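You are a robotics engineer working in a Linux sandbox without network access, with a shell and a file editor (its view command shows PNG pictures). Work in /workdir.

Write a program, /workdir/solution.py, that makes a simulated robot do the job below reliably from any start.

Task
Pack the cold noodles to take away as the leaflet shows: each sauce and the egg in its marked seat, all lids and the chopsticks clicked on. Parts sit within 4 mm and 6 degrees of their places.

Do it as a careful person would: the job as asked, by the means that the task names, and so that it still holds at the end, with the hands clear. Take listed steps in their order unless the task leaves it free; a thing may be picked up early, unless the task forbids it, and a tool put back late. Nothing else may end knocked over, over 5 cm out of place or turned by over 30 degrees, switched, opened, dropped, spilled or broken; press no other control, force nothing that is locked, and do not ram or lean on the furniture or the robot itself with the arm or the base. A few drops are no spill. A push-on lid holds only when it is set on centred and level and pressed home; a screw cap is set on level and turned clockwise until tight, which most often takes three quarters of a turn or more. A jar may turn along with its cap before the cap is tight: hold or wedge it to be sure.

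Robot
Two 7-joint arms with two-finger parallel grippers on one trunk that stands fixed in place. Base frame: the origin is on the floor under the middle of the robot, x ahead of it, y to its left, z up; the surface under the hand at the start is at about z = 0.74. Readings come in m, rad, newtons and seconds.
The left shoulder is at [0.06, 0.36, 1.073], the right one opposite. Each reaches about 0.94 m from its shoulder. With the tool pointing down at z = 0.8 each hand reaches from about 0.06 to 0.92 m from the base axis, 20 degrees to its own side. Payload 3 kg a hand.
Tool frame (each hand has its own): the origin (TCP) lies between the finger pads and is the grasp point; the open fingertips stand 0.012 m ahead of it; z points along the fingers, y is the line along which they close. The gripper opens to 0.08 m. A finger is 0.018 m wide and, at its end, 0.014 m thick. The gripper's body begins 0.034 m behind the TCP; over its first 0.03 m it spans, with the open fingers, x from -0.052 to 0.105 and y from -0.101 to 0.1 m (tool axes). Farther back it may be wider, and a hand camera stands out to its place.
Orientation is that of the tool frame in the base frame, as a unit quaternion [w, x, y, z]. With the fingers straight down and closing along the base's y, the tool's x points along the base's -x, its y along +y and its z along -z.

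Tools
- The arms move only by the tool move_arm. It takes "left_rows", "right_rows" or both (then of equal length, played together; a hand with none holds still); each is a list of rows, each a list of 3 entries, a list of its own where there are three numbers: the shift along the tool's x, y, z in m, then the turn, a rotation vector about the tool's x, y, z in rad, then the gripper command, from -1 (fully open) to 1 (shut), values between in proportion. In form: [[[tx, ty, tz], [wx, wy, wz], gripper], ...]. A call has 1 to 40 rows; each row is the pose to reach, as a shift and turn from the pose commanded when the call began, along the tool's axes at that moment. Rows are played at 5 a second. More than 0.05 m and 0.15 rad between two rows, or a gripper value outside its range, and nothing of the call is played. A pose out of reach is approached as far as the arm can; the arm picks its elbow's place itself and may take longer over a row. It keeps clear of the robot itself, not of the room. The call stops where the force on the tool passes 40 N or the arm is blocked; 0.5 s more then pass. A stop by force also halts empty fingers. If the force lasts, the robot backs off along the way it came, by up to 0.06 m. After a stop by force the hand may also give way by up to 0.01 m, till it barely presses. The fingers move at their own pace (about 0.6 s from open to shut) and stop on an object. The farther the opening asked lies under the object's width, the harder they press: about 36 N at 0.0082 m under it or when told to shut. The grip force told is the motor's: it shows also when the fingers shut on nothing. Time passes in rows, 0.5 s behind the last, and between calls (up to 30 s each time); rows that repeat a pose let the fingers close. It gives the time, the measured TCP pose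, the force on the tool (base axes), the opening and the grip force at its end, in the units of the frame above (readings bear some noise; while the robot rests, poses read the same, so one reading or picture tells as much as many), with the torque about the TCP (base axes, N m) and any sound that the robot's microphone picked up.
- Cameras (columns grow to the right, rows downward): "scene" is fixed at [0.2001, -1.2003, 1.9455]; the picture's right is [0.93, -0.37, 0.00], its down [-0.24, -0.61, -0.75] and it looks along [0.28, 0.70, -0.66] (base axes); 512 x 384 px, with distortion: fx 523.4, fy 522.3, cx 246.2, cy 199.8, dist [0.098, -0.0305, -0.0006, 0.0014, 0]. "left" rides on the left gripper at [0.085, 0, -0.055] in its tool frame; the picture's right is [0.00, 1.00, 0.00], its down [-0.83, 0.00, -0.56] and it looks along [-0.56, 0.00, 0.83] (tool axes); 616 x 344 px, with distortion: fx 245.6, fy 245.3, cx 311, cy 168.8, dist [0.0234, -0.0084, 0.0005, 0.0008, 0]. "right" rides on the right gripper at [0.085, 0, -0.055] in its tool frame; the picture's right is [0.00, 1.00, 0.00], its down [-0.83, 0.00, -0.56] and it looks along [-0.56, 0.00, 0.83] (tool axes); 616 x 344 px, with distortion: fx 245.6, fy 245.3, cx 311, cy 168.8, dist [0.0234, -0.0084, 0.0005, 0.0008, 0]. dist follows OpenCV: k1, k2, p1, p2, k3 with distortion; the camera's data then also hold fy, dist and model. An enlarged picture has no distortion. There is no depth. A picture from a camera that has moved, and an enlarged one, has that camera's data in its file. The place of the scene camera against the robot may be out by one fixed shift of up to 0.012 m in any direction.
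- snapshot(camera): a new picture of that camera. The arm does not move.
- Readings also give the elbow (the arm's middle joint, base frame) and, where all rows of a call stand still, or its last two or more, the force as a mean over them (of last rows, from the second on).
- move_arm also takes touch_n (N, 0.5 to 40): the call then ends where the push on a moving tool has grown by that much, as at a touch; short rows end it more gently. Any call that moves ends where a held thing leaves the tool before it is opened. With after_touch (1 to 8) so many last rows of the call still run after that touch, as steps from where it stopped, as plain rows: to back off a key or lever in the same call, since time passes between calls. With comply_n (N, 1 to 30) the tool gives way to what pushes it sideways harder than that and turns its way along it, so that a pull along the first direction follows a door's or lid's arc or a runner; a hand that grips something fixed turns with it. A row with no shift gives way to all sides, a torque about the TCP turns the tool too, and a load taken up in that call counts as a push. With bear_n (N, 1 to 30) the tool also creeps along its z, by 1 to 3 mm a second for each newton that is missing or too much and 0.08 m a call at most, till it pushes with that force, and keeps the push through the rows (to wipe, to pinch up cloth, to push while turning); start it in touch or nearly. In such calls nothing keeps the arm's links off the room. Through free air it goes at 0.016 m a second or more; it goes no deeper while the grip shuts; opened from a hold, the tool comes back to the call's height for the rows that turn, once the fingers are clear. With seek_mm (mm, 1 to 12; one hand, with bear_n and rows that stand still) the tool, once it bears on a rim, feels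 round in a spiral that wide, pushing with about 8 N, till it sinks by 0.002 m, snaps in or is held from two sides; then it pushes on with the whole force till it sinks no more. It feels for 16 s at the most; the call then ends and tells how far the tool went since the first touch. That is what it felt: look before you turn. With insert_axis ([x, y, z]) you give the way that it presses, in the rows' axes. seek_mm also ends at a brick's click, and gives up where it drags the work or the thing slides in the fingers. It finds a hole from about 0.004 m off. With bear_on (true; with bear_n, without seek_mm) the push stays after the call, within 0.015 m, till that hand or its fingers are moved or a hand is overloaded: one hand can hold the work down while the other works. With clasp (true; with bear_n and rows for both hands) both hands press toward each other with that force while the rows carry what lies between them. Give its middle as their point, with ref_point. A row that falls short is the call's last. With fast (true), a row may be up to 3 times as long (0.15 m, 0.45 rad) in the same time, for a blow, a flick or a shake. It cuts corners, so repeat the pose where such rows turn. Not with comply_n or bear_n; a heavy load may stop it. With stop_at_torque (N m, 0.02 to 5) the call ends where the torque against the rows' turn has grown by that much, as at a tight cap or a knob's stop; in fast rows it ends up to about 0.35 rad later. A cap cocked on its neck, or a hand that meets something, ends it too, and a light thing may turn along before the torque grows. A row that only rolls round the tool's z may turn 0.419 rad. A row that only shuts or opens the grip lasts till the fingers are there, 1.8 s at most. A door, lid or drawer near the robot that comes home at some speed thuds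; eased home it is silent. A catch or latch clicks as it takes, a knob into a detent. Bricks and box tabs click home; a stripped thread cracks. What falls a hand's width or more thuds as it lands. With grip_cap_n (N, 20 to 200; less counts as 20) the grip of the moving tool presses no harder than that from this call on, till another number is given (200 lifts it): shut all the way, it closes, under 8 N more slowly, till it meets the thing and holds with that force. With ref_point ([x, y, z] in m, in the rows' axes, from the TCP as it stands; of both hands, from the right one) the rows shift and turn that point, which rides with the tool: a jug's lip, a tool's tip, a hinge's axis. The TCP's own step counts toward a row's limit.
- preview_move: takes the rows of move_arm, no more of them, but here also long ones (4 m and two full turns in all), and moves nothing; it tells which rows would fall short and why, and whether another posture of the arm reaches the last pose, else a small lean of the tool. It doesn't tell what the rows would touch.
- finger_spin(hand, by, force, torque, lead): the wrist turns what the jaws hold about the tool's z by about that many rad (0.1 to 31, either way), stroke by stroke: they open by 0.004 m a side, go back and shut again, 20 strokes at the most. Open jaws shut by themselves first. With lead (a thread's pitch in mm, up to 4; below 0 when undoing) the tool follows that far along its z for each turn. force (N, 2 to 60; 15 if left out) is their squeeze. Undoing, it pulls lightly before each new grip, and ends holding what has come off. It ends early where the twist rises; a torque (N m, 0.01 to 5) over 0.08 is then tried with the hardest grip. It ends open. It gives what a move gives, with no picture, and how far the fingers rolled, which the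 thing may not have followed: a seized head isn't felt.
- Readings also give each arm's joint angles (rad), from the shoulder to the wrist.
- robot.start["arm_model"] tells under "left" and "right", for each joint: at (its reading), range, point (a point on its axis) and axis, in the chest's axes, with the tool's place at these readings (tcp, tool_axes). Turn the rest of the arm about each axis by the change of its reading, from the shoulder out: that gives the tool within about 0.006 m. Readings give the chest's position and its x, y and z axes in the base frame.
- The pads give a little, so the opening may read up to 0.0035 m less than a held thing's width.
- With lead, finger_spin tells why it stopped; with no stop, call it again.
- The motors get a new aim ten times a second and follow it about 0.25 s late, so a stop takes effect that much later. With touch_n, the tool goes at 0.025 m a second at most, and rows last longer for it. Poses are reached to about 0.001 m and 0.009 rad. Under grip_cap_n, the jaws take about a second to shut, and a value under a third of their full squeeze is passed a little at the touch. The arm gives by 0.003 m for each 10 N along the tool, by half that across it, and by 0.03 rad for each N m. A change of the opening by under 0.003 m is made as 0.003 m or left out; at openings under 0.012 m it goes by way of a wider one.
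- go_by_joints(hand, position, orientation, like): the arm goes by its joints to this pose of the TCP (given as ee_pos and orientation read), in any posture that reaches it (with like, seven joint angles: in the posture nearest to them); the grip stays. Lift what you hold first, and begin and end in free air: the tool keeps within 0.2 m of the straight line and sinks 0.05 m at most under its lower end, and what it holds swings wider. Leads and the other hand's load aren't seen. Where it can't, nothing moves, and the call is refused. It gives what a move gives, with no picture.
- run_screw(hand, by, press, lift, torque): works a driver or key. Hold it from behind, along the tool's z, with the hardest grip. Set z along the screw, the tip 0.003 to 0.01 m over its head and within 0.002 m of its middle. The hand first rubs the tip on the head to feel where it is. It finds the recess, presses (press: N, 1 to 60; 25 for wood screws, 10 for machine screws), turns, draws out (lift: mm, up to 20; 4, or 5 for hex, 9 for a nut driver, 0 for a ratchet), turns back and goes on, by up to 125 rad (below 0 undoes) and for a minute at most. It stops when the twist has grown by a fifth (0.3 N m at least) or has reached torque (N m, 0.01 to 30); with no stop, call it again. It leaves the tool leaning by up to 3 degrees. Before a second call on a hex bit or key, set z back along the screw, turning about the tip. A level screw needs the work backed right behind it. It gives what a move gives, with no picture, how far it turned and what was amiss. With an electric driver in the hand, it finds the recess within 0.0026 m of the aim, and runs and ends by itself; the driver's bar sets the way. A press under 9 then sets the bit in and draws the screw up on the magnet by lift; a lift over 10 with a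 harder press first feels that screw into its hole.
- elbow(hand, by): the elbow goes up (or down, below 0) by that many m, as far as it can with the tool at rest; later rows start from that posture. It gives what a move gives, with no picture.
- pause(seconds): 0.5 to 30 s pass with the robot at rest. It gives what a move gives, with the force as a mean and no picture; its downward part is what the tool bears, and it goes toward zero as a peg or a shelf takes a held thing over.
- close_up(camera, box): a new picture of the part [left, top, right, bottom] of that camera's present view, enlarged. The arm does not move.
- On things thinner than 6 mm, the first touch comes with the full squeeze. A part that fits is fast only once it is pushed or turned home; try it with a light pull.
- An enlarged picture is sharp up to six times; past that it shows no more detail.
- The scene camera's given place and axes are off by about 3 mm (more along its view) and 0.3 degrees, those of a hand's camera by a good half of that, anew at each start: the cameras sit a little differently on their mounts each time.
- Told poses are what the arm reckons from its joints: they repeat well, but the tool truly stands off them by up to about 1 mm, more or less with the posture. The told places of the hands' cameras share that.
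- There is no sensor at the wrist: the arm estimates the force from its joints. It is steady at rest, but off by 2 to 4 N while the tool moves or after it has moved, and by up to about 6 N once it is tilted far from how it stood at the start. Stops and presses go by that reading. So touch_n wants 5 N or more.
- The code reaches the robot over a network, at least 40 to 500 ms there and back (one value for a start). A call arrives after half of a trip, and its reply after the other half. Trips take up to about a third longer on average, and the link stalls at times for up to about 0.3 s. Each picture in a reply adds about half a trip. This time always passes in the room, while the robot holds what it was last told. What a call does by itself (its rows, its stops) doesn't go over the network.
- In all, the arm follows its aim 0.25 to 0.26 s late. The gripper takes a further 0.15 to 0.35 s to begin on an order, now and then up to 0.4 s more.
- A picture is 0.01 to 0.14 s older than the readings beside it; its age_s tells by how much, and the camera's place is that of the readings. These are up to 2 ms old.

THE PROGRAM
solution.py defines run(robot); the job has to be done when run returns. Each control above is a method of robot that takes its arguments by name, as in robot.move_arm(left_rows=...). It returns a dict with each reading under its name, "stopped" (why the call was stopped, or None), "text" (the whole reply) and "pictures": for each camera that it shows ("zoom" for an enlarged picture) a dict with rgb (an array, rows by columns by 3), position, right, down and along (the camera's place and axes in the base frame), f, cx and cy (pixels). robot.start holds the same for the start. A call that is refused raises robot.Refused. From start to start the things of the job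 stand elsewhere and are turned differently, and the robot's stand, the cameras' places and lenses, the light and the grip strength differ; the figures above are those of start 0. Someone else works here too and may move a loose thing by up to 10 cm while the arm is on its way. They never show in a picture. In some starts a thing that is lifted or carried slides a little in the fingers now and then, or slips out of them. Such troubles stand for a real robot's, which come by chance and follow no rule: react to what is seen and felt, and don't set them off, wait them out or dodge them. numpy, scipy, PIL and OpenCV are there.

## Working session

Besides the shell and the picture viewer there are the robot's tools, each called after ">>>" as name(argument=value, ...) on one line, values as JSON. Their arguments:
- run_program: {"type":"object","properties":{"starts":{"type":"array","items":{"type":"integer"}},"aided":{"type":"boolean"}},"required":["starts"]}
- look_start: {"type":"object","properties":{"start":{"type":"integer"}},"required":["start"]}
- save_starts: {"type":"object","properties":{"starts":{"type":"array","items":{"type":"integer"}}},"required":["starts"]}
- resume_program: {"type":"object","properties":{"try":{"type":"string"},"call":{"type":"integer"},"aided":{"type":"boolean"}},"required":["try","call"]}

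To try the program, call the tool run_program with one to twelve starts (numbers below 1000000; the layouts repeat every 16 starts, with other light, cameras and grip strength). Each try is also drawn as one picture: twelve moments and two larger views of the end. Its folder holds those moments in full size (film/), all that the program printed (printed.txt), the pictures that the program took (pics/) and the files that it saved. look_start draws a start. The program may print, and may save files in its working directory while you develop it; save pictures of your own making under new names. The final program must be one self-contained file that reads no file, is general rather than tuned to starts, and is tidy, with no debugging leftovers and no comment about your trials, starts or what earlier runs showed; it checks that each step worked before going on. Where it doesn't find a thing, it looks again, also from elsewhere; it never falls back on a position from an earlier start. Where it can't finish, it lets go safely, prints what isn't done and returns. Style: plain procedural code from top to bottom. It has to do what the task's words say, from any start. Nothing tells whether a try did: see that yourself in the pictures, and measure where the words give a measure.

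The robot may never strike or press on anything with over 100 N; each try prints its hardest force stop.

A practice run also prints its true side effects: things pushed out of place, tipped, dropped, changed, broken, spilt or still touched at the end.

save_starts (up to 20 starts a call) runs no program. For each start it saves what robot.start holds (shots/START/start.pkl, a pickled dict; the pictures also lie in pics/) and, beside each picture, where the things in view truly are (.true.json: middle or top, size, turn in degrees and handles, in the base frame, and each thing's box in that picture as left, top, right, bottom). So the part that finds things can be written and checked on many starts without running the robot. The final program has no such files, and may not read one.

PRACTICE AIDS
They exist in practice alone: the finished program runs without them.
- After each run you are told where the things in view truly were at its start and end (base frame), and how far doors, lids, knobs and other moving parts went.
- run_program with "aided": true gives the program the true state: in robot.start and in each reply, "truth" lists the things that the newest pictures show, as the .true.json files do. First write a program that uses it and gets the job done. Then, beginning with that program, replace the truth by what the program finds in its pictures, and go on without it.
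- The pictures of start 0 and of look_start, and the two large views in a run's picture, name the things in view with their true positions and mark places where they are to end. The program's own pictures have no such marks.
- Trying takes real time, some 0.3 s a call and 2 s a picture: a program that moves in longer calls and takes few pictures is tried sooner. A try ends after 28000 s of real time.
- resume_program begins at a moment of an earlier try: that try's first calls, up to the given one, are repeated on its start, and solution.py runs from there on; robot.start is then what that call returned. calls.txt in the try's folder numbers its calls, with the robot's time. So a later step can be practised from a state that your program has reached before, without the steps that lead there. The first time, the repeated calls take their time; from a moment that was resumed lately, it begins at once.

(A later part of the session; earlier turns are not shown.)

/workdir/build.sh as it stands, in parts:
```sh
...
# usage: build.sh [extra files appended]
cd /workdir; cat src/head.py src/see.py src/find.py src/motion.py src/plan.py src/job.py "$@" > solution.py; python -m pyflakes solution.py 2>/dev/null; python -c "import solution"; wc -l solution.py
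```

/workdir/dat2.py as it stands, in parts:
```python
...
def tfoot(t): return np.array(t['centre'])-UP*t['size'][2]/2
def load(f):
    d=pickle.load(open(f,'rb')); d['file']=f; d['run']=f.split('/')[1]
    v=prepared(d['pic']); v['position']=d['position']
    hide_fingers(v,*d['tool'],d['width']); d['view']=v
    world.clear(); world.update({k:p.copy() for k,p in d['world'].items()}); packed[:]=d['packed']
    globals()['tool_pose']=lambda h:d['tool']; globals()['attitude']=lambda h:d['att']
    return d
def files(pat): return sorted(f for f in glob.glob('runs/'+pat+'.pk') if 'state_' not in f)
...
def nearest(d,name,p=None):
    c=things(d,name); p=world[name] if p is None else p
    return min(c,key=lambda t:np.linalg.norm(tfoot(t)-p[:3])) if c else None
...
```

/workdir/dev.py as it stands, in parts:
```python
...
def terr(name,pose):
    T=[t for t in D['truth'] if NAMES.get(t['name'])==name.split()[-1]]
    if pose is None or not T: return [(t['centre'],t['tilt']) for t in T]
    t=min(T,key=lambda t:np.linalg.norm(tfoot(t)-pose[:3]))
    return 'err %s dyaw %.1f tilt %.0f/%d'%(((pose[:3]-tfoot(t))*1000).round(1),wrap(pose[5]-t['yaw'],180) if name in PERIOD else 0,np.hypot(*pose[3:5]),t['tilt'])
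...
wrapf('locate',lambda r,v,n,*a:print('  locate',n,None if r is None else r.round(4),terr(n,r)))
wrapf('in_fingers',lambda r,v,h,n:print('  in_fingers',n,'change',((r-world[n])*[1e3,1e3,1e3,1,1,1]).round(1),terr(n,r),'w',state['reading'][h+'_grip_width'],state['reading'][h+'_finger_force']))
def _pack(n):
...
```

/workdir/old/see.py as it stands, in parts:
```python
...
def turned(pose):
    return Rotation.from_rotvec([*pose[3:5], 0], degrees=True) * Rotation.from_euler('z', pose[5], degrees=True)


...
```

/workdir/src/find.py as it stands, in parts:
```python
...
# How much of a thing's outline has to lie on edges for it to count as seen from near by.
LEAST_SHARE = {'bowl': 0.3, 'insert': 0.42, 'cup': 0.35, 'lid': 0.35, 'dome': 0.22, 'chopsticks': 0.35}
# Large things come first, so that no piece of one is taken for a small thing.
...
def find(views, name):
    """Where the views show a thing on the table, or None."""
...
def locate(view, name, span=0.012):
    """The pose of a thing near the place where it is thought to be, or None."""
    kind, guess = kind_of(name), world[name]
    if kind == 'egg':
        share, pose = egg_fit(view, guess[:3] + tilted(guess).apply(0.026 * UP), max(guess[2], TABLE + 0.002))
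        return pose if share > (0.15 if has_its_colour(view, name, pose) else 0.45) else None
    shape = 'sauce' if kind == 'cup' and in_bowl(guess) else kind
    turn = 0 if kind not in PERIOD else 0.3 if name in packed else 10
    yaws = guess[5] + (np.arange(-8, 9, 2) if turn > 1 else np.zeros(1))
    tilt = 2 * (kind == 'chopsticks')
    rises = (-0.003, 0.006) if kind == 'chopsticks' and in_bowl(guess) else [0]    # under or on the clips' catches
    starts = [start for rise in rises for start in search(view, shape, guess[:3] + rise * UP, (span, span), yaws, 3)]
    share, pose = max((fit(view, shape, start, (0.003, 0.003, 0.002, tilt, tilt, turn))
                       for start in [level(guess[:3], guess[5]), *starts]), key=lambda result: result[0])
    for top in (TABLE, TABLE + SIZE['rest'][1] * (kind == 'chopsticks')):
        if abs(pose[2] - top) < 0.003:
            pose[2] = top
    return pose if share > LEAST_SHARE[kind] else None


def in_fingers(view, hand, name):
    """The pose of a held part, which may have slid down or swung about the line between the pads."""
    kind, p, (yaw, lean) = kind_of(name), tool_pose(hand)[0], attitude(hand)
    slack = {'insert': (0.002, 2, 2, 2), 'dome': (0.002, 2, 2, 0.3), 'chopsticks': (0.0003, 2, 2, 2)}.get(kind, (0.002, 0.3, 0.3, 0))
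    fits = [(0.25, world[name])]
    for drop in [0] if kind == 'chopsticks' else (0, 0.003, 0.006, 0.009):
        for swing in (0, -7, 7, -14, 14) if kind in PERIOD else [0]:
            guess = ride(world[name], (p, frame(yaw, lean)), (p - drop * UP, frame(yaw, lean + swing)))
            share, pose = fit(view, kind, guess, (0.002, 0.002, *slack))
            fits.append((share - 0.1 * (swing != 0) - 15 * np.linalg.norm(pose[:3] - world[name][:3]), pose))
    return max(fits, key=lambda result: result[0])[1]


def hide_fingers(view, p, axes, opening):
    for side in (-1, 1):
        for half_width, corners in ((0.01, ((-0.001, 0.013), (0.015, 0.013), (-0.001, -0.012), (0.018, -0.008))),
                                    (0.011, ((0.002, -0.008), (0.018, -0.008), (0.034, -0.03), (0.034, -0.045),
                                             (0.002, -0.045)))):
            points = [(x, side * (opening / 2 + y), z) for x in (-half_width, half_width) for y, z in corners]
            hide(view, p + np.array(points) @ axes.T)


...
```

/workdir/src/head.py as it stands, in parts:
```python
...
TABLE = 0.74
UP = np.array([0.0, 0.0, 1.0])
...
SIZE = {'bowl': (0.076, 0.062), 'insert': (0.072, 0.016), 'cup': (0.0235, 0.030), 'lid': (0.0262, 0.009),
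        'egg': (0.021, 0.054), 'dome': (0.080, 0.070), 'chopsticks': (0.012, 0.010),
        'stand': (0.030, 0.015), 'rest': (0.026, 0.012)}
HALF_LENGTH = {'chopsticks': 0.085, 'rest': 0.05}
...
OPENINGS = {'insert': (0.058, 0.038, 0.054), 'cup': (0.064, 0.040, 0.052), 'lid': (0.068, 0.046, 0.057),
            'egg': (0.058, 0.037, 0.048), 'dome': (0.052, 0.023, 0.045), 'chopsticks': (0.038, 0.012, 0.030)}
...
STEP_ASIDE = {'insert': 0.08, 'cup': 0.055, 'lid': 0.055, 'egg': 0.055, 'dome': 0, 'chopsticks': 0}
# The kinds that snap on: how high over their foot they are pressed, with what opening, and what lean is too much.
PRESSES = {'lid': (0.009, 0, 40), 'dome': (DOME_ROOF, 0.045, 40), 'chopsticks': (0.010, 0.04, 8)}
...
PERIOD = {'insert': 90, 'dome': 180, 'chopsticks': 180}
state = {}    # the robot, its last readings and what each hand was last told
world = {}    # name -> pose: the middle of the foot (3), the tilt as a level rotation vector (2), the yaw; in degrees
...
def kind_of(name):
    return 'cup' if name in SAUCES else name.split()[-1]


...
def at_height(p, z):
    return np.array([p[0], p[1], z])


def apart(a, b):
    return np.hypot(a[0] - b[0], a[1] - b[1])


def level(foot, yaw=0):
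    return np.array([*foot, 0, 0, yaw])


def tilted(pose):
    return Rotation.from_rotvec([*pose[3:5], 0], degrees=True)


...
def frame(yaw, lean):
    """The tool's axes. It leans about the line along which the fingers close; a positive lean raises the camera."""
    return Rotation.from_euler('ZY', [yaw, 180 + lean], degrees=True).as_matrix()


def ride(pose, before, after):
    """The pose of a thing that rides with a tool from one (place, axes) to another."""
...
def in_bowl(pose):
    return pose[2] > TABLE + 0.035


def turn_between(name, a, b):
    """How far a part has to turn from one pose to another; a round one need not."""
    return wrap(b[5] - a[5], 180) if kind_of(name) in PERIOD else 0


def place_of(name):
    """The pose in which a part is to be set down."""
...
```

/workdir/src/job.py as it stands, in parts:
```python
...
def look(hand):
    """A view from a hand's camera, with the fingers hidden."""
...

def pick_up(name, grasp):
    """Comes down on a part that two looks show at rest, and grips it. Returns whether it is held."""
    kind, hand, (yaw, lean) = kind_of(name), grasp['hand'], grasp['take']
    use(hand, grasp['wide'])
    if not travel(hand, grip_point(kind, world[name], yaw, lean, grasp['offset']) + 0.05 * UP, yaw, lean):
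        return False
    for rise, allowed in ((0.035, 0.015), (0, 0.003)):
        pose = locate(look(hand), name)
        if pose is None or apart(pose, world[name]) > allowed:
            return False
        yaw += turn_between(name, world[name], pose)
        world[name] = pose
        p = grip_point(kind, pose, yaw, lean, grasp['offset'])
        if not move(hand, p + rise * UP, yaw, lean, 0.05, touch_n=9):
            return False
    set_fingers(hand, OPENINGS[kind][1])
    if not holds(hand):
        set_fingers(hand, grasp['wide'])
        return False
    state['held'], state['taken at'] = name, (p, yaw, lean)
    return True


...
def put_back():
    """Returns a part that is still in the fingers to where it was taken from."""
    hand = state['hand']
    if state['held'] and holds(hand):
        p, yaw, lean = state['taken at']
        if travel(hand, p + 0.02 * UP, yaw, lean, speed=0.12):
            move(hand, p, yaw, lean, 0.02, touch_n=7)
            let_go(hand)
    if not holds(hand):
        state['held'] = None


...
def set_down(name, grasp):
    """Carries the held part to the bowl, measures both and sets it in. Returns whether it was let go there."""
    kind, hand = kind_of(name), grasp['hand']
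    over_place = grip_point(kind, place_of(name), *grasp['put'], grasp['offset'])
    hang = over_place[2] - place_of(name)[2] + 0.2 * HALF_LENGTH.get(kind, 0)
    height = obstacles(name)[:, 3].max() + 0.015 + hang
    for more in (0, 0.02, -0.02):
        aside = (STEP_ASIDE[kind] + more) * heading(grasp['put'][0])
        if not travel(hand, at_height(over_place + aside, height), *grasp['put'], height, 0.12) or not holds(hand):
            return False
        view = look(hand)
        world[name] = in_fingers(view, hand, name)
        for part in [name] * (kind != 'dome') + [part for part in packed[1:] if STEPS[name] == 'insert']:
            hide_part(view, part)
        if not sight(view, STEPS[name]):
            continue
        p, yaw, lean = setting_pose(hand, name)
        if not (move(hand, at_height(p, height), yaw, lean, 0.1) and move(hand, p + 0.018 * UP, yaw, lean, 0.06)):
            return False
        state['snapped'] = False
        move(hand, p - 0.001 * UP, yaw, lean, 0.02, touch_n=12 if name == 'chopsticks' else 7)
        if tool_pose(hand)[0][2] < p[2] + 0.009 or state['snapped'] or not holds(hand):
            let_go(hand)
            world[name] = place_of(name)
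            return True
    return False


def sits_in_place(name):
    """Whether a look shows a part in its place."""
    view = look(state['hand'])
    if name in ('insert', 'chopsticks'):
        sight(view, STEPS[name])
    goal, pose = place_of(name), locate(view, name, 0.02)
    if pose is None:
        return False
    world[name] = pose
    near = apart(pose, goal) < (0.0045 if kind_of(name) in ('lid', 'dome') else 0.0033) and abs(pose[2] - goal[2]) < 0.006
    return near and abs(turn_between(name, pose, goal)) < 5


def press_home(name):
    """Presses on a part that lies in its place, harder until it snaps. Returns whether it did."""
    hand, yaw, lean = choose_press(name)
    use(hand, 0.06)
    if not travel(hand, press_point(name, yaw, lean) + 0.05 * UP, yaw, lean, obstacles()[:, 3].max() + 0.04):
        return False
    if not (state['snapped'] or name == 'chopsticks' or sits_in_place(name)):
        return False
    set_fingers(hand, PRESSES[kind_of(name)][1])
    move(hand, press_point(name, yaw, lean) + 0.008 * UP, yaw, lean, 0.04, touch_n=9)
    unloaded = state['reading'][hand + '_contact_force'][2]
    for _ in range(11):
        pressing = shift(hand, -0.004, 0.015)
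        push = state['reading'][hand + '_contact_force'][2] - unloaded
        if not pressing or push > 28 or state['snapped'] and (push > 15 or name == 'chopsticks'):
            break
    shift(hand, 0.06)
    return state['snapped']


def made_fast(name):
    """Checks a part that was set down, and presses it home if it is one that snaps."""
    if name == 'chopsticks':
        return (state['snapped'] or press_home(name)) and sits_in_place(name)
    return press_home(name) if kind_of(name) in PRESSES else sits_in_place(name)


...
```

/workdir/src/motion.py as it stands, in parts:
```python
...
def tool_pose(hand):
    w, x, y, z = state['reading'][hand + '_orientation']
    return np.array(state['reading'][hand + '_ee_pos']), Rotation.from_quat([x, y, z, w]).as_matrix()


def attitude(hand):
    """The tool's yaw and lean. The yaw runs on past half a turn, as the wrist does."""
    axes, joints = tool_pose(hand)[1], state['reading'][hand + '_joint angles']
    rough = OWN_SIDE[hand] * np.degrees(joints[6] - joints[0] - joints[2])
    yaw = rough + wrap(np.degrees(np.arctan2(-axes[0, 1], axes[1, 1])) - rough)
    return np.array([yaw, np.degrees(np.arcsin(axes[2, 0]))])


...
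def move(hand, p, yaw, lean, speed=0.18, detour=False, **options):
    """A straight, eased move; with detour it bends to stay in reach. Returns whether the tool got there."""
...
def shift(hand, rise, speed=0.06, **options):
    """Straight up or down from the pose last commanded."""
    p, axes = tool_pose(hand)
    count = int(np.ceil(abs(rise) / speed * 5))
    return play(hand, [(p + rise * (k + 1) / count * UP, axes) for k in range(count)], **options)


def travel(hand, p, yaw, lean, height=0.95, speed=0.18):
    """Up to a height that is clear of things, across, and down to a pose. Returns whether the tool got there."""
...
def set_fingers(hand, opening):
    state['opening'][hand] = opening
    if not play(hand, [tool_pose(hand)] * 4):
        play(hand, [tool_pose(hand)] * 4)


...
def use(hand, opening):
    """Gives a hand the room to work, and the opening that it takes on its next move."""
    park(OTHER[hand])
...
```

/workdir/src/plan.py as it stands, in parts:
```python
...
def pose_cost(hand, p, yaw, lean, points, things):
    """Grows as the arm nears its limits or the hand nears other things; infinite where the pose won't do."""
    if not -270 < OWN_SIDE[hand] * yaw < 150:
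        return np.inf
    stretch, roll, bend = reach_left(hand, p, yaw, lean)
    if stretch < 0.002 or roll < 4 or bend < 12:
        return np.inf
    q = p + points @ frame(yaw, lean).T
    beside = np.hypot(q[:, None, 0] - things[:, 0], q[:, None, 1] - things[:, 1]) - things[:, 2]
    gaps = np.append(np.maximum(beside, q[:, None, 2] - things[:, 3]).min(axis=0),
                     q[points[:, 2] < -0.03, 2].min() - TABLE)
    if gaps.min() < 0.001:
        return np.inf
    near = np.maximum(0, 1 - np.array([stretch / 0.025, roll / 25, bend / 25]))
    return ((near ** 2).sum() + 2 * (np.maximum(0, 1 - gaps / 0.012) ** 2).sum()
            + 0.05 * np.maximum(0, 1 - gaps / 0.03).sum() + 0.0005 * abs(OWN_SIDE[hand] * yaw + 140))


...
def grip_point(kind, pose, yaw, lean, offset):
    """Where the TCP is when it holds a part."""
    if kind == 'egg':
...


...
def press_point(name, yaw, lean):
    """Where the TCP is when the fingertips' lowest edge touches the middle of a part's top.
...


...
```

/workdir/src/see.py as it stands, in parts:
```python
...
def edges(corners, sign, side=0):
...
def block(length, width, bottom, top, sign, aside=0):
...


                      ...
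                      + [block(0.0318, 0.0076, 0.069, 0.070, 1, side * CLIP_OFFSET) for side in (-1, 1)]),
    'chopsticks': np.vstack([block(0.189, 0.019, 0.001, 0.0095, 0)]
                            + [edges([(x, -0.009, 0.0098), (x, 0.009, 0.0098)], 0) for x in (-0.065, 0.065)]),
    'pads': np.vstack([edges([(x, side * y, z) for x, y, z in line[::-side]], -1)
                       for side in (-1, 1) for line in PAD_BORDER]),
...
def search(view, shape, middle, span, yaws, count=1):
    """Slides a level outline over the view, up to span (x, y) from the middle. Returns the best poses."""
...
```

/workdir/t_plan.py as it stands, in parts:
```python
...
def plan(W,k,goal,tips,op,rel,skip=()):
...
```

```bash
cd /workdir && python - <<'E'
def sub(f,a,b,n=1):
    s=open(f).read(); assert s.count(a)>=1,(f,a); assert n==0 or s.count(a)==n,(f,a,s.count(a)); open(f,'w').write(s.replace(a,b))
s='src/see.py'
sub(s,"""    'chopsticks': np.vstack([block(0.189, 0.019, 0.001, 0.0095, 0)]
                            + [edges([(x, -0.009, 0.0098), (x, 0.009, 0.0098)], 0) for x in (-0.065, 0.065)]),
""","""    'chopsticks': np.vstack([block(0.189, 0.0195, 0.001, 0.009, 0)]    # and, counting thrice, where its ends turn red
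                            + 3 * [edges([(side * 0.065, side * y, 0.009) for y in (-0.009, 0.009)], 1) for side in (-1, 1)]),
""")
f='src/find.py'
old=open(f).read(); a=old.index("    shape = 'sauce' if kind == 'cup' and in_bowl"); b=old.index("def hide_fingers(")
new='''    shape = 'sauce' if kind == 'cup' and in_bowl(guess) else kind
    turn = 0 if kind not in PERIOD else 0.3 if name in packed else 10
    yaws = guess[5] + (np.arange(-8, 9, 2) if turn > 1 else np.zeros(1))
    heights, slack = [guess[2]], (0.003, 0.003, 0.002, 0, 0, turn)
    if kind == 'chopsticks':    # too narrow to show their height: in or on the clips, on the table or the rest
        heights = TABLE + np.array([0.1148, 0.121] if in_bowl(guess) else [0, SIZE['rest'][1]])
        slack = (0.003, 0.003, 0.0003, 0.5, 0.5, turn)
    starts = [start for foot in (at_height(guess, z) for z in heights)
              for start in (level(foot, guess[5]), *search(view, shape, foot, (span, span), yaws, 3))]
    share, pose = max((fit(view, shape, start, slack) for start in starts), key=lambda result: result[0])
    if abs(pose[2] - TABLE) < 0.003:
        pose[2] = TABLE
    return pose if share > LEAST_SHARE[kind] else None


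def in_fingers(view, hand, name):
    """The pose of a held part, which may have slid down or swung about the line between the pads; or None."""
    kind, p, (yaw, lean), was = kind_of(name), tool_pose(hand)[0], attitude(hand), world[name]
    gripped = turned(was).inv().apply(p - was[:3])
    slack = {'insert': (0.002, 2, 2, 2), 'dome': (0.002, 2, 2, 0.3), 'chopsticks': (0.0003, 2, 2, 2)}
    fits = [(0.25, 1, was)] * (kind == 'egg')    # an egg that hardly shows is taken to be where it was
    for drop in [0] if kind == 'chopsticks' else (0, 0.003, 0.006, 0.009):
        for swing in range(-24, 9, 4) if kind in PERIOD else [0]:
            guess = ride(was, (p, frame(yaw, lean)), (p - drop * UP, frame(yaw, lean + swing)))
            share, pose = fit(view, kind, guess, (0.002, 0.002, *slack.get(kind, (0.002, 0.3, 0.3, 0))))
            slide = np.linalg.norm(pose[:3] + turned(pose).apply(gripped) - p)
            fits.append((share - 15 * slide - 0.006 * np.hypot(*(pose - was)[3:5]), share, pose))
    _, share, pose = max(fits, key=lambda result: result[0])
    return pose if share > LEAST_SHARE.get(kind, 0) else None


'''
open(f,'w').write(old[:a]+new+old[b:])
E
cat > j9.py <<'E'
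exec(open('dat2.py').read())
import collections,time
R=collections.defaultdict(list); S={}; T0=collections.defaultdict(list)
_fit=fit
def fit(*a,**k):
    r=_fit(*a,**k); S[id(r[1])]=r[0]; keep.append(r); return r
for f in sum((files(p+'_start*/*set_down') for p in sys.argv[1:]),[]):
    d=load(f); name=d['name']; kind=kind_of(name); keep=[]; S.clear(); t0=time.time()
    p=in_fingers(d['view'],d['hand'],name); w=world[name]; T0[kind].append(time.time()-t0)
    t=nearest(d,name)
    if t and kind=='chopsticks' and (t['tilt']>3 or abs(tfoot(t)[2]-w[2])>.002): continue
    if p is None: print('none',f,name,max(S.values())); continue
    c=p[:3]+tilted(p).apply(UP*SIZE[kind][1]/2); e=(c-t['centre'])*1000 if t and apart(c,t['centre'])<.03 else (p[:3]-w[:3])*1000
    tl=np.hypot(*p[3:5]); dt=tl-(t['tilt'] if t and kind!='cup' else 0)
    R[kind].append([*e,dt,S.get(id(p),0)])
    if np.linalg.norm(e)>3 or abs(dt)>2.5 or tl>3: print(f[5:20],name,e.round(1),'tilt %.1f'%tl,t and t['tilt'],'%.2f'%S.get(id(p),0))
for k,e in sorted(R.items()): e=np.array(e); print(k,len(e),'mean',e.mean(0).round(1),'sd',e.std(0).round(1),'max',np.abs(e).max(0).round(1),'share',np.percentile(e[:,4],[0,10,50]).round(2),'%.2fs'%np.mean(T0[k]))
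E
python j9.py 026 031
```

```text
026_start22/031 egg [-0.   0.4 -3.8] tilt 0.4 0 0.50
026_start22/032 egg [-0.2  0.1 -3.5] tilt 0.4 0 0.59
026_start25/038 chopsticks [-0.7  0.9 -3.1] tilt 2.1 0 0.68
026_start26/020 chilli lid [ 0.1 -0.1 -2.2] tilt 0.1 4 0.62
026_start26/039 chopsticks [-0.7 -0.6 -5.4] tilt 3.1 0 0.82
026_start27/037 chopsticks [-0.6  1.7 -5.5] tilt 2.4 0 0.68
026_start28/031 egg [0.1 1.7 0.7] tilt 0.3 4 0.54
026_start28/039 chopsticks [-0.4 -0.1 -5.4] tilt 2.2 1 0.89
026_start30/039 chopsticks [ 0.1  1.9 -5.8] tilt 2.3 1 0.84
026_start31/047 chopsticks [-0.2 -0.8 -6.7] tilt 2.9 0 0.84
031_start32/040 chopsticks [ 0.4  0.1 -6.4] tilt 6.9 1 0.80
031_start33/038 chopsticks [-1.   1.3 -2.7] tilt 3.9 0 0.45
031_start33/041 chopsticks [ 0.3  0.3 -2.2] tilt 2.6 0 0.85
031_start34/043 chopsticks [ 0.1 -0.9 -2. ] tilt 3.3 1 0.77
031_start36/045 chopsticks [-0.7 -3.2 -1.2] tilt 3.6 0 0.62
031_start37/039 chopsticks [-0.7 -0.8 -6.3] tilt 2.6 0 0.85
031_start38/040 chopsticks [ 0.1  2.5 -4.8] tilt 2.6 0 0.84
031_start41/005 insert [ 0.1  0.5 -0.4] tilt 6.9 7 0.92
031_start42/036 dome [-0.5 -0.4 -1. ] tilt 12.2 15 0.36
031_start45/038 chopsticks [ 0.2  2.4 -2. ] tilt 3.3 1 0.60
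chopsticks 21 mean [-0.2  0.1 -2.8  2.1  0.8] sd [0.5 1.3 2.5 1.4 0.1] max [1.2 3.2 6.7 5.9 0.9] share [0.45 0.6  0.8 ] 0.04s
cup 66 mean [0.3 0.1 0.6 0.4 0.6] sd [0.5 0.6 0.6 0.2 0.1] max [1.5 1.9 1.9 0.8 0.9] share [0.38 0.49 0.67] 0.02s
dome 21 mean [ 0.6  0.1 -0.4  0.7  0.5] sd [0.5 0.5 0.5 0.9 0. ] max [1.6 1.2 1.2 2.8 0.5] share [0.36 0.4  0.49] 0.21s
egg 24 mean [ 0.8  0.9  0.2 -0.1  0.3] sd [0.7 0.8 1.3 0.9 0.2] max [2.4 2.  3.8 3.7 0.7] share [0.   0.   0.31] 0.02s
insert 40 mean [ 0.   0.4 -0.1  0.   0.9] sd [0.4 0.5 0.4 0.4 0. ] max [1.3 1.6 1.1 0.7 0.9] share [0.8  0.82 0.85] 0.24s
lid 66 mean [-0.   0.1 -0.4 -0.   0.7] sd [0.4 0.5 0.6 0.6 0.1] max [1.2 1.3 2.2 3.9 0.9] share [0.48 0.62 0.7 ] 0.01s
```

```bash
cd /workdir && sed -n '/=== PACK egg/,/=== PACK dome/p' runs/026_start22/log.txt | cut -c1-170; grep -h "in_fingers egg" runs/026*/log.txt runs/031*/log.txt | cut -c17-120
```

```text
=== PACK egg call 153
 grasp egg {'cost': 2.07, 'hand': 'right', 'take': [154, 30], 'put': [-126, 30], 'offset': 0, 'wide': 0.06}
 look 28 pick_up right call 157 t 294.8
  locate egg [ 0.8634 -0.1257  0.7448  0.      0.      0.    ] err [ 0.4 -0.7  0.8] dyaw 0.0 tilt 0/0
   move True call 158 off [-0.9  0.4 -1.1] [0.1 0.1] F [1.1, 2.3, 1.5]
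 look 29 pick_up right call 159 t 296.8
  locate egg [ 0.8636 -0.1253  0.7457  0.      0.      0.    ] err [ 0.6 -0.3  1.7] dyaw 0.0 tilt 0/0
   move True call 160 off [0.2 0.2 0.7] [0.1 0.1] F [1.0, 2.6, 3.1]
   fingers 0.0370 0.0394 18.1
  pick_up egg True call 161
 look 30 set_down right call 166 t 316.4
  in_fingers egg change [-0.   0.3 -0.  -0.  -0.   0. ] err [1.6 0.3 1.6] dyaw 0.0 tilt 1/1 w 0.0394 18.5
  locate insert None [([0.732, 0.041, 0.8], 0)]
 look 31 set_down right call 168 t 318.1
  in_fingers egg change [-0.5 -0.5 -5.8  0.  -0.   0. ] err [ 0.1  0.5 -3.8] dyaw 0.0 tilt 0/0 w 0.0394 18.7
  locate insert None [([0.732, 0.041, 0.8], 0)]
 look 32 set_down right call 170 t 319.9
  in_fingers egg change [-0.2 -0.1 -0.  -0.  -0.   0. ] err [-0.   0.1 -3.5] dyaw 0.0 tilt 0/0 w 0.0394 18.6
  locate insert [  0.7327   0.0416   0.7924   0.       0.     -81.3705] err [0.7 0.6 0.4] dyaw -0.4 tilt 0/0
   move True call 173 off [-0.3  1.  -0.5] [-0.  -0.2] F [2.7, 1.1, 2.0]
   fingers 0.0480 0.0482 0.1
  set_down egg True call 175
 look 33 sits_in_place right call 176 t 328.9
  locate egg [0.7081 0.0089 0.7968 0.     0.     0.    ] err [ 1.1 -0.1  0.8] dyaw 0.0 tilt 0/0
  sits egg True [0.3 1.2 0.8 0.  0.  0. ]
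=== PACK dome call 176
 change [0. 0. 0. 0. 0. 0.] err [ 0.2  0.3 -0.8] dyaw 0.0 tilt 0/0 w 0.039 16.2
 change [-0.   0.3 -0.  -0.  -0.   0. ] err [1.6 0.3 1.6] dyaw 0.0 tilt 1/1 w 0.0394 18.5
 change [-0.5 -0.5 -5.8  0.  -0.   0. ] err [ 0.1  0.5 -3.8] dyaw 0.0 tilt 0/0 w 0.0394 18.7
 change [-0.2 -0.1 -0.  -0.  -0.   0. ] err [-0.   0.1 -3.5] dyaw 0.0 tilt 0/0 w 0.0394 18.6
 change [ 0.  -0.4 -0.1  0.   0.   0. ] err [ 1.  -0.1  0.8] dyaw 0.0 tilt 0/0 w 0.0387 9.3
 change [0. 0. 0. 0. 0. 0.] err [-0.1  0.8  0.7] dyaw 0.0 tilt 0/0 w 0.0396 14.7
 change [0. 0. 0. 0. 0. 0.] err [0.1 0.9 0.4] dyaw 0.0 tilt 1/1 w 0.0392 7.6
 change [ 0.1  0.3 -0.3 -0.   0.   0. ] err [0.5 1.3 1.1] dyaw 0.0 tilt 1/1 w 0.0392 18.3
 change [-0.2  1.  -0.7 -0.  -0.   0. ] err [0.1 1.6 0.7] dyaw 0.0 tilt 0/4 w 0.0388 8.3
 change [0. 0. 0. 0. 0. 0.] err [2.4 1.  1.5] dyaw 0.0 tilt 0/0 w 0.0387 9.0
 change [ 0.4  0.2 -0.3 -0.   0.   0. ] err [ 0.3  0.7 -0.1] dyaw 0.0 tilt 0/0 w 0.0395 14.5
 change [0. 0. 0. 0. 0. 0.] err [0.9 2.1 0.9] dyaw 0.0 tilt 1/3 w 0.0387 8.3
 change [ 0.2  0.2 -0.2 -0.   0.   0. ] err [0.3 1.7 0. ] dyaw 0.0 tilt 1/0 w 0.0387 6.8
 change [ 0.4 -0.2 -0.4  0.   0.   0. ] err [ 1.6 -1.6  0.6] dyaw 0.0 tilt 0/0 w 0.0396 9.4
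 change [0. 0. 0. 0. 0. 0.] err [-0.3  1.6  0.2] dyaw 0.0 tilt 1/1 w 0.0392 7.6
 change [-0.3  0.4 -0.1 -0.  -0.   0. ] err [1.3 0.4 1.3] dyaw 0.0 tilt 0/0 w 0.0394 12.0
 change [0. 0. 0. 0. 0. 0.] err [1.2 1.8 0.5] dyaw 0.0 tilt 0/0 w 0.039 10.9
 change [-0.1  0.6 -0.3 -0.  -0.   0. ] err [1.7 1.9 0.2] dyaw 0.0 tilt 0/0 w 0.0396 12.5
 change [0. 0. 0. 0. 0. 0.] err [ 0.4 -0.1  0.6] dyaw 0.0 tilt 0/0 w 0.039 8.0
 change [ 0.3  0.6 -0.3 -0.   0.   0. ] err [1.  1.4 0.9] dyaw 0.0 tilt 1/0 w 0.0396 10.9
 change [ 0.4 -0.3 -0.2  0.   0.  -0. ] err [0.9 0.6 0.4] dyaw 0.0 tilt 0/0 w 0.0395 12.3
 change [0. 0. 0. 0. 0. 0.] err [1.1 0.8 0.4] dyaw 0.0 tilt 0/0 w 0.0396 10.7
 change [ 0.  -0.1  0.   0.   0.  -0. ] err [ 1.6  1.7 -0.1] dyaw 0.0 tilt 0/0 w 0.039 12.1
 change [0. 0. 0. 0. 0. 0.] err [0.4 1.5 1.1] dyaw 0.0 tilt 0/0 w 0.0388 14.7
```

```bash
cd /workdir && python - <<'E'
def sub(f,a,b,n=1):
    s=open(f).read(); assert s.count(a)>=1,(f,a); assert n==0 or s.count(a)==n,(f,a,s.count(a)); open(f,'w').write(s.replace(a,b))
f='src/find.py'
old=open(f).read(); a=old.index("def in_fingers("); b=old.index("def hide_fingers(")
new='''def in_fingers(view, hand, name):
    """The pose of a held part, which may have slid down or swung about the line between the pads; or None."""
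    kind, p, (yaw, lean), was = kind_of(name), tool_pose(hand)[0], attitude(hand), world[name]
    if kind == 'egg':    # its outline tells less than the fingers do
        return was
    gripped, fits = turned(was).inv().apply(p - was[:3]), []
    slack = {'insert': (0.002, 2, 2, 2), 'dome': (0.002, 2, 2, 0.3), 'chopsticks': (0.0003, 0.3, 0.3, 2)}
    for drop in [0] if kind == 'chopsticks' else (0, 0.003, 0.006, 0.009):
        for swing in range(-24, 9, 4) if kind in ('insert', 'dome') else [0]:
            guess = ride(was, (p, frame(yaw, lean)), (p - drop * UP, frame(yaw, lean + swing)))
            share, pose = fit(view, kind, guess, (0.002, 0.002, *slack.get(kind, (0.002, 0.3, 0.3, 0))))
            slide = np.linalg.norm(pose[:3] + turned(pose).apply(gripped) - p)
            fits.append((share - 15 * slide - 0.006 * np.hypot(*(pose - was)[3:5]), share, pose))
    _, share, pose = max(fits, key=lambda result: result[0])
    return pose if share > LEAST_SHARE[kind] else None


'''
open(f,'w').write(old[:a]+new+old[b:])
sub(f,"'cup': 0.35, 'lid': 0.35, 'dome': 0.22, 'chopsticks': 0.35}","'cup': 0.3, 'lid': 0.33, 'dome': 0.22, 'chopsticks': 0.35}")
p='src/plan.py'
sub(p,"if stretch < 0.002 or roll < 4 or bend < 12:","if stretch < 0.002 or roll < 4:")
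sub(p,"return ((near ** 2).sum() + 2 *","return ((near ** 2).sum() + 5 * (bend < 12) + 2 *")
h='src/head.py'
sub(h,"# The kinds that snap on:","""# How much higher a part is carried because it may swing down in the fingers.
SWAY = {'insert': 0.01, 'dome': 0.025, 'chopsticks': 0.03}
# The kinds that snap on:""")
j='src/job.py'
sub(j,"""    hang = over_place[2] - place_of(name)[2] + 0.2 * HALF_LENGTH.get(kind, 0)
""","""    hang = over_place[2] - place_of(name)[2] + SWAY.get(kind, 0)
""")
sub(j,"""        world[name] = in_fingers(view, hand, name)
""","""        pose = in_fingers(view, hand, name)
        if pose is None or kind == 'dome' and np.hypot(*pose[3:5]) > 6:
            return False
        world[name] = pose
""")
sub(j,"""        if travel(hand, p + 0.02 * UP, yaw, lean, speed=0.12):""","""        if travel(hand, p + (0.02 + SWAY.get(state['held'], 0)) * UP, yaw, lean, speed=0.12):""")
old=open(j).read(); a=old.index("def pick_up("); b=old.index("    set_fingers(hand, OPENINGS[kind][1])")
new='''def pick_up(name, grasp):
    """Comes down on a part that two looks show at rest, and grips it. Returns whether it is held."""
    kind, hand, (yaw, lean) = kind_of(name), grasp['hand'], grasp['take']
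    first_look = 0.1 if kind == 'chopsticks' else 0.05    # from higher up, both their ends show
    use(hand, grasp['wide'])
    if not travel(hand, grip_point(kind, world[name], yaw, lean, grasp['offset']) + first_look * UP, yaw, lean):
        return False
    for rise, allowed in ((0.035, 0.015), (0, 0.0035)):
        pose = locate(look(hand), name)
        if pose is None or apart(pose, world[name]) > allowed:
            return False
        if rise or kind != 'chopsticks':
            yaw += turn_between(name, world[name], pose)
            world[name] = pose
        p = grip_point(kind, world[name], yaw, lean, grasp['offset'])
        if not move(hand, p + rise * UP, yaw, lean, 0.05, touch_n=9):
            return False
'''
open(j,'w').write(old[:a]+new+old[b:])
old=open(j).read(); a=old.index("    set_fingers(hand, PRESSES[kind_of(name)][1])"); b=old.index("def made_fast(")
new='''    set_fingers(hand, PRESSES[kind_of(name)][1])
    for most in (10, 18) if name == 'chopsticks' else (28,):    # a long, hard push drags them along the clips
        move(hand, press_point(name, yaw, lean) + (0.006 if name == 'chopsticks' else 0.002) * UP, yaw, lean, 0.04, touch_n=9)
        unloaded = state['reading'][hand + '_contact_force'][2]
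        for _ in range(10):
            pressing = shift(hand, -0.004 if most > 20 else -0.003, 0.015)
            push = state['reading'][hand + '_contact_force'][2] - unloaded
            if not pressing or push > most or state['snapped'] and (push > 15 or name == 'chopsticks'):
                break
        shift(hand, 0.06)
        if state['snapped']:
            return True
    return False


'''
open(j,'w').write(old[:a]+new+old[b:])
sub(j,"(0.0045 if kind_of(name) in ('lid', 'dome') else 0.0033)","(0.0045 if kind_of(name) in PRESSES else 0.0033)")
d='dev.py'
sub(d,"'change',((r-world[n])*[1e3,1e3,1e3,1,1,1]).round(1),terr(n,r)","'change',None if r is None else ((r-world[n])*[1e3,1e3,1e3,1,1,1]).round(1),terr(n,r)")
E
python j9.py 026 031 | grep -v "^0.*egg"; python i5.py | grep -E "big|none|chop|bowl|^0";  ./build.sh dev.py
```

```text
026_start26/020 chilli lid [ 0.1 -0.1 -2.2] tilt 0.1 4 0.62
031_start41/005 insert [ 0.1  0.5 -0.4] tilt 6.9 7 0.92
031_start42/036 dome [-0.5 -0.4 -1. ] tilt 12.2 15 0.36
chopsticks 21 mean [-0.2  0.1 -0.1  0.2  0.7] sd [0.5 0.7 0.6 0.5 0.1] max [1.2 1.6 1.1 1.  0.8] share [0.35 0.54 0.7 ] 0.01s
cup 66 mean [0.3 0.1 0.6 0.4 0.6] sd [0.5 0.6 0.6 0.2 0.1] max [1.5 1.9 1.9 0.8 0.9] share [0.38 0.49 0.67] 0.02s
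dome 21 mean [ 0.6  0.1 -0.4  0.7  0.5] sd [0.5 0.5 0.5 0.9 0. ] max [1.6 1.2 1.2 2.8 0.5] share [0.36 0.4  0.49] 0.22s
egg 24 mean [ 0.7  0.8  0.6 -0.1  0. ] sd [0.7 0.7 1.1 0.9 0. ] max [2.4 2.  3.5 3.7 0. ] share [0. 0. 0.] 0.00s
insert 40 mean [ 0.   0.4 -0.1  0.   0.9] sd [0.4 0.5 0.4 0.4 0. ] max [1.3 1.6 1.1 0.7 0.9] share [0.8  0.82 0.85] 0.25s
lid 66 mean [-0.   0.1 -0.4 -0.   0.7] sd [0.4 0.5 0.6 0.6 0.1] max [1.2 1.3 2.2 3.9 0.9] share [0.48 0.62 0.7 ] 0.02s
1023 solution.pyTraceback (most recent call last):
  File "/workdir/i5.py", line 9, in <module>
    p=world[name]=in_fingers(v,d['hand'],name); t=nearest(d,name)
                                                  ~~~~~~~^^^^^^^^
  File "<string>", line 19, in nearest
  File "<string>", line 19, in <lambda>
TypeError: 'NoneType' object is not subscriptable
```

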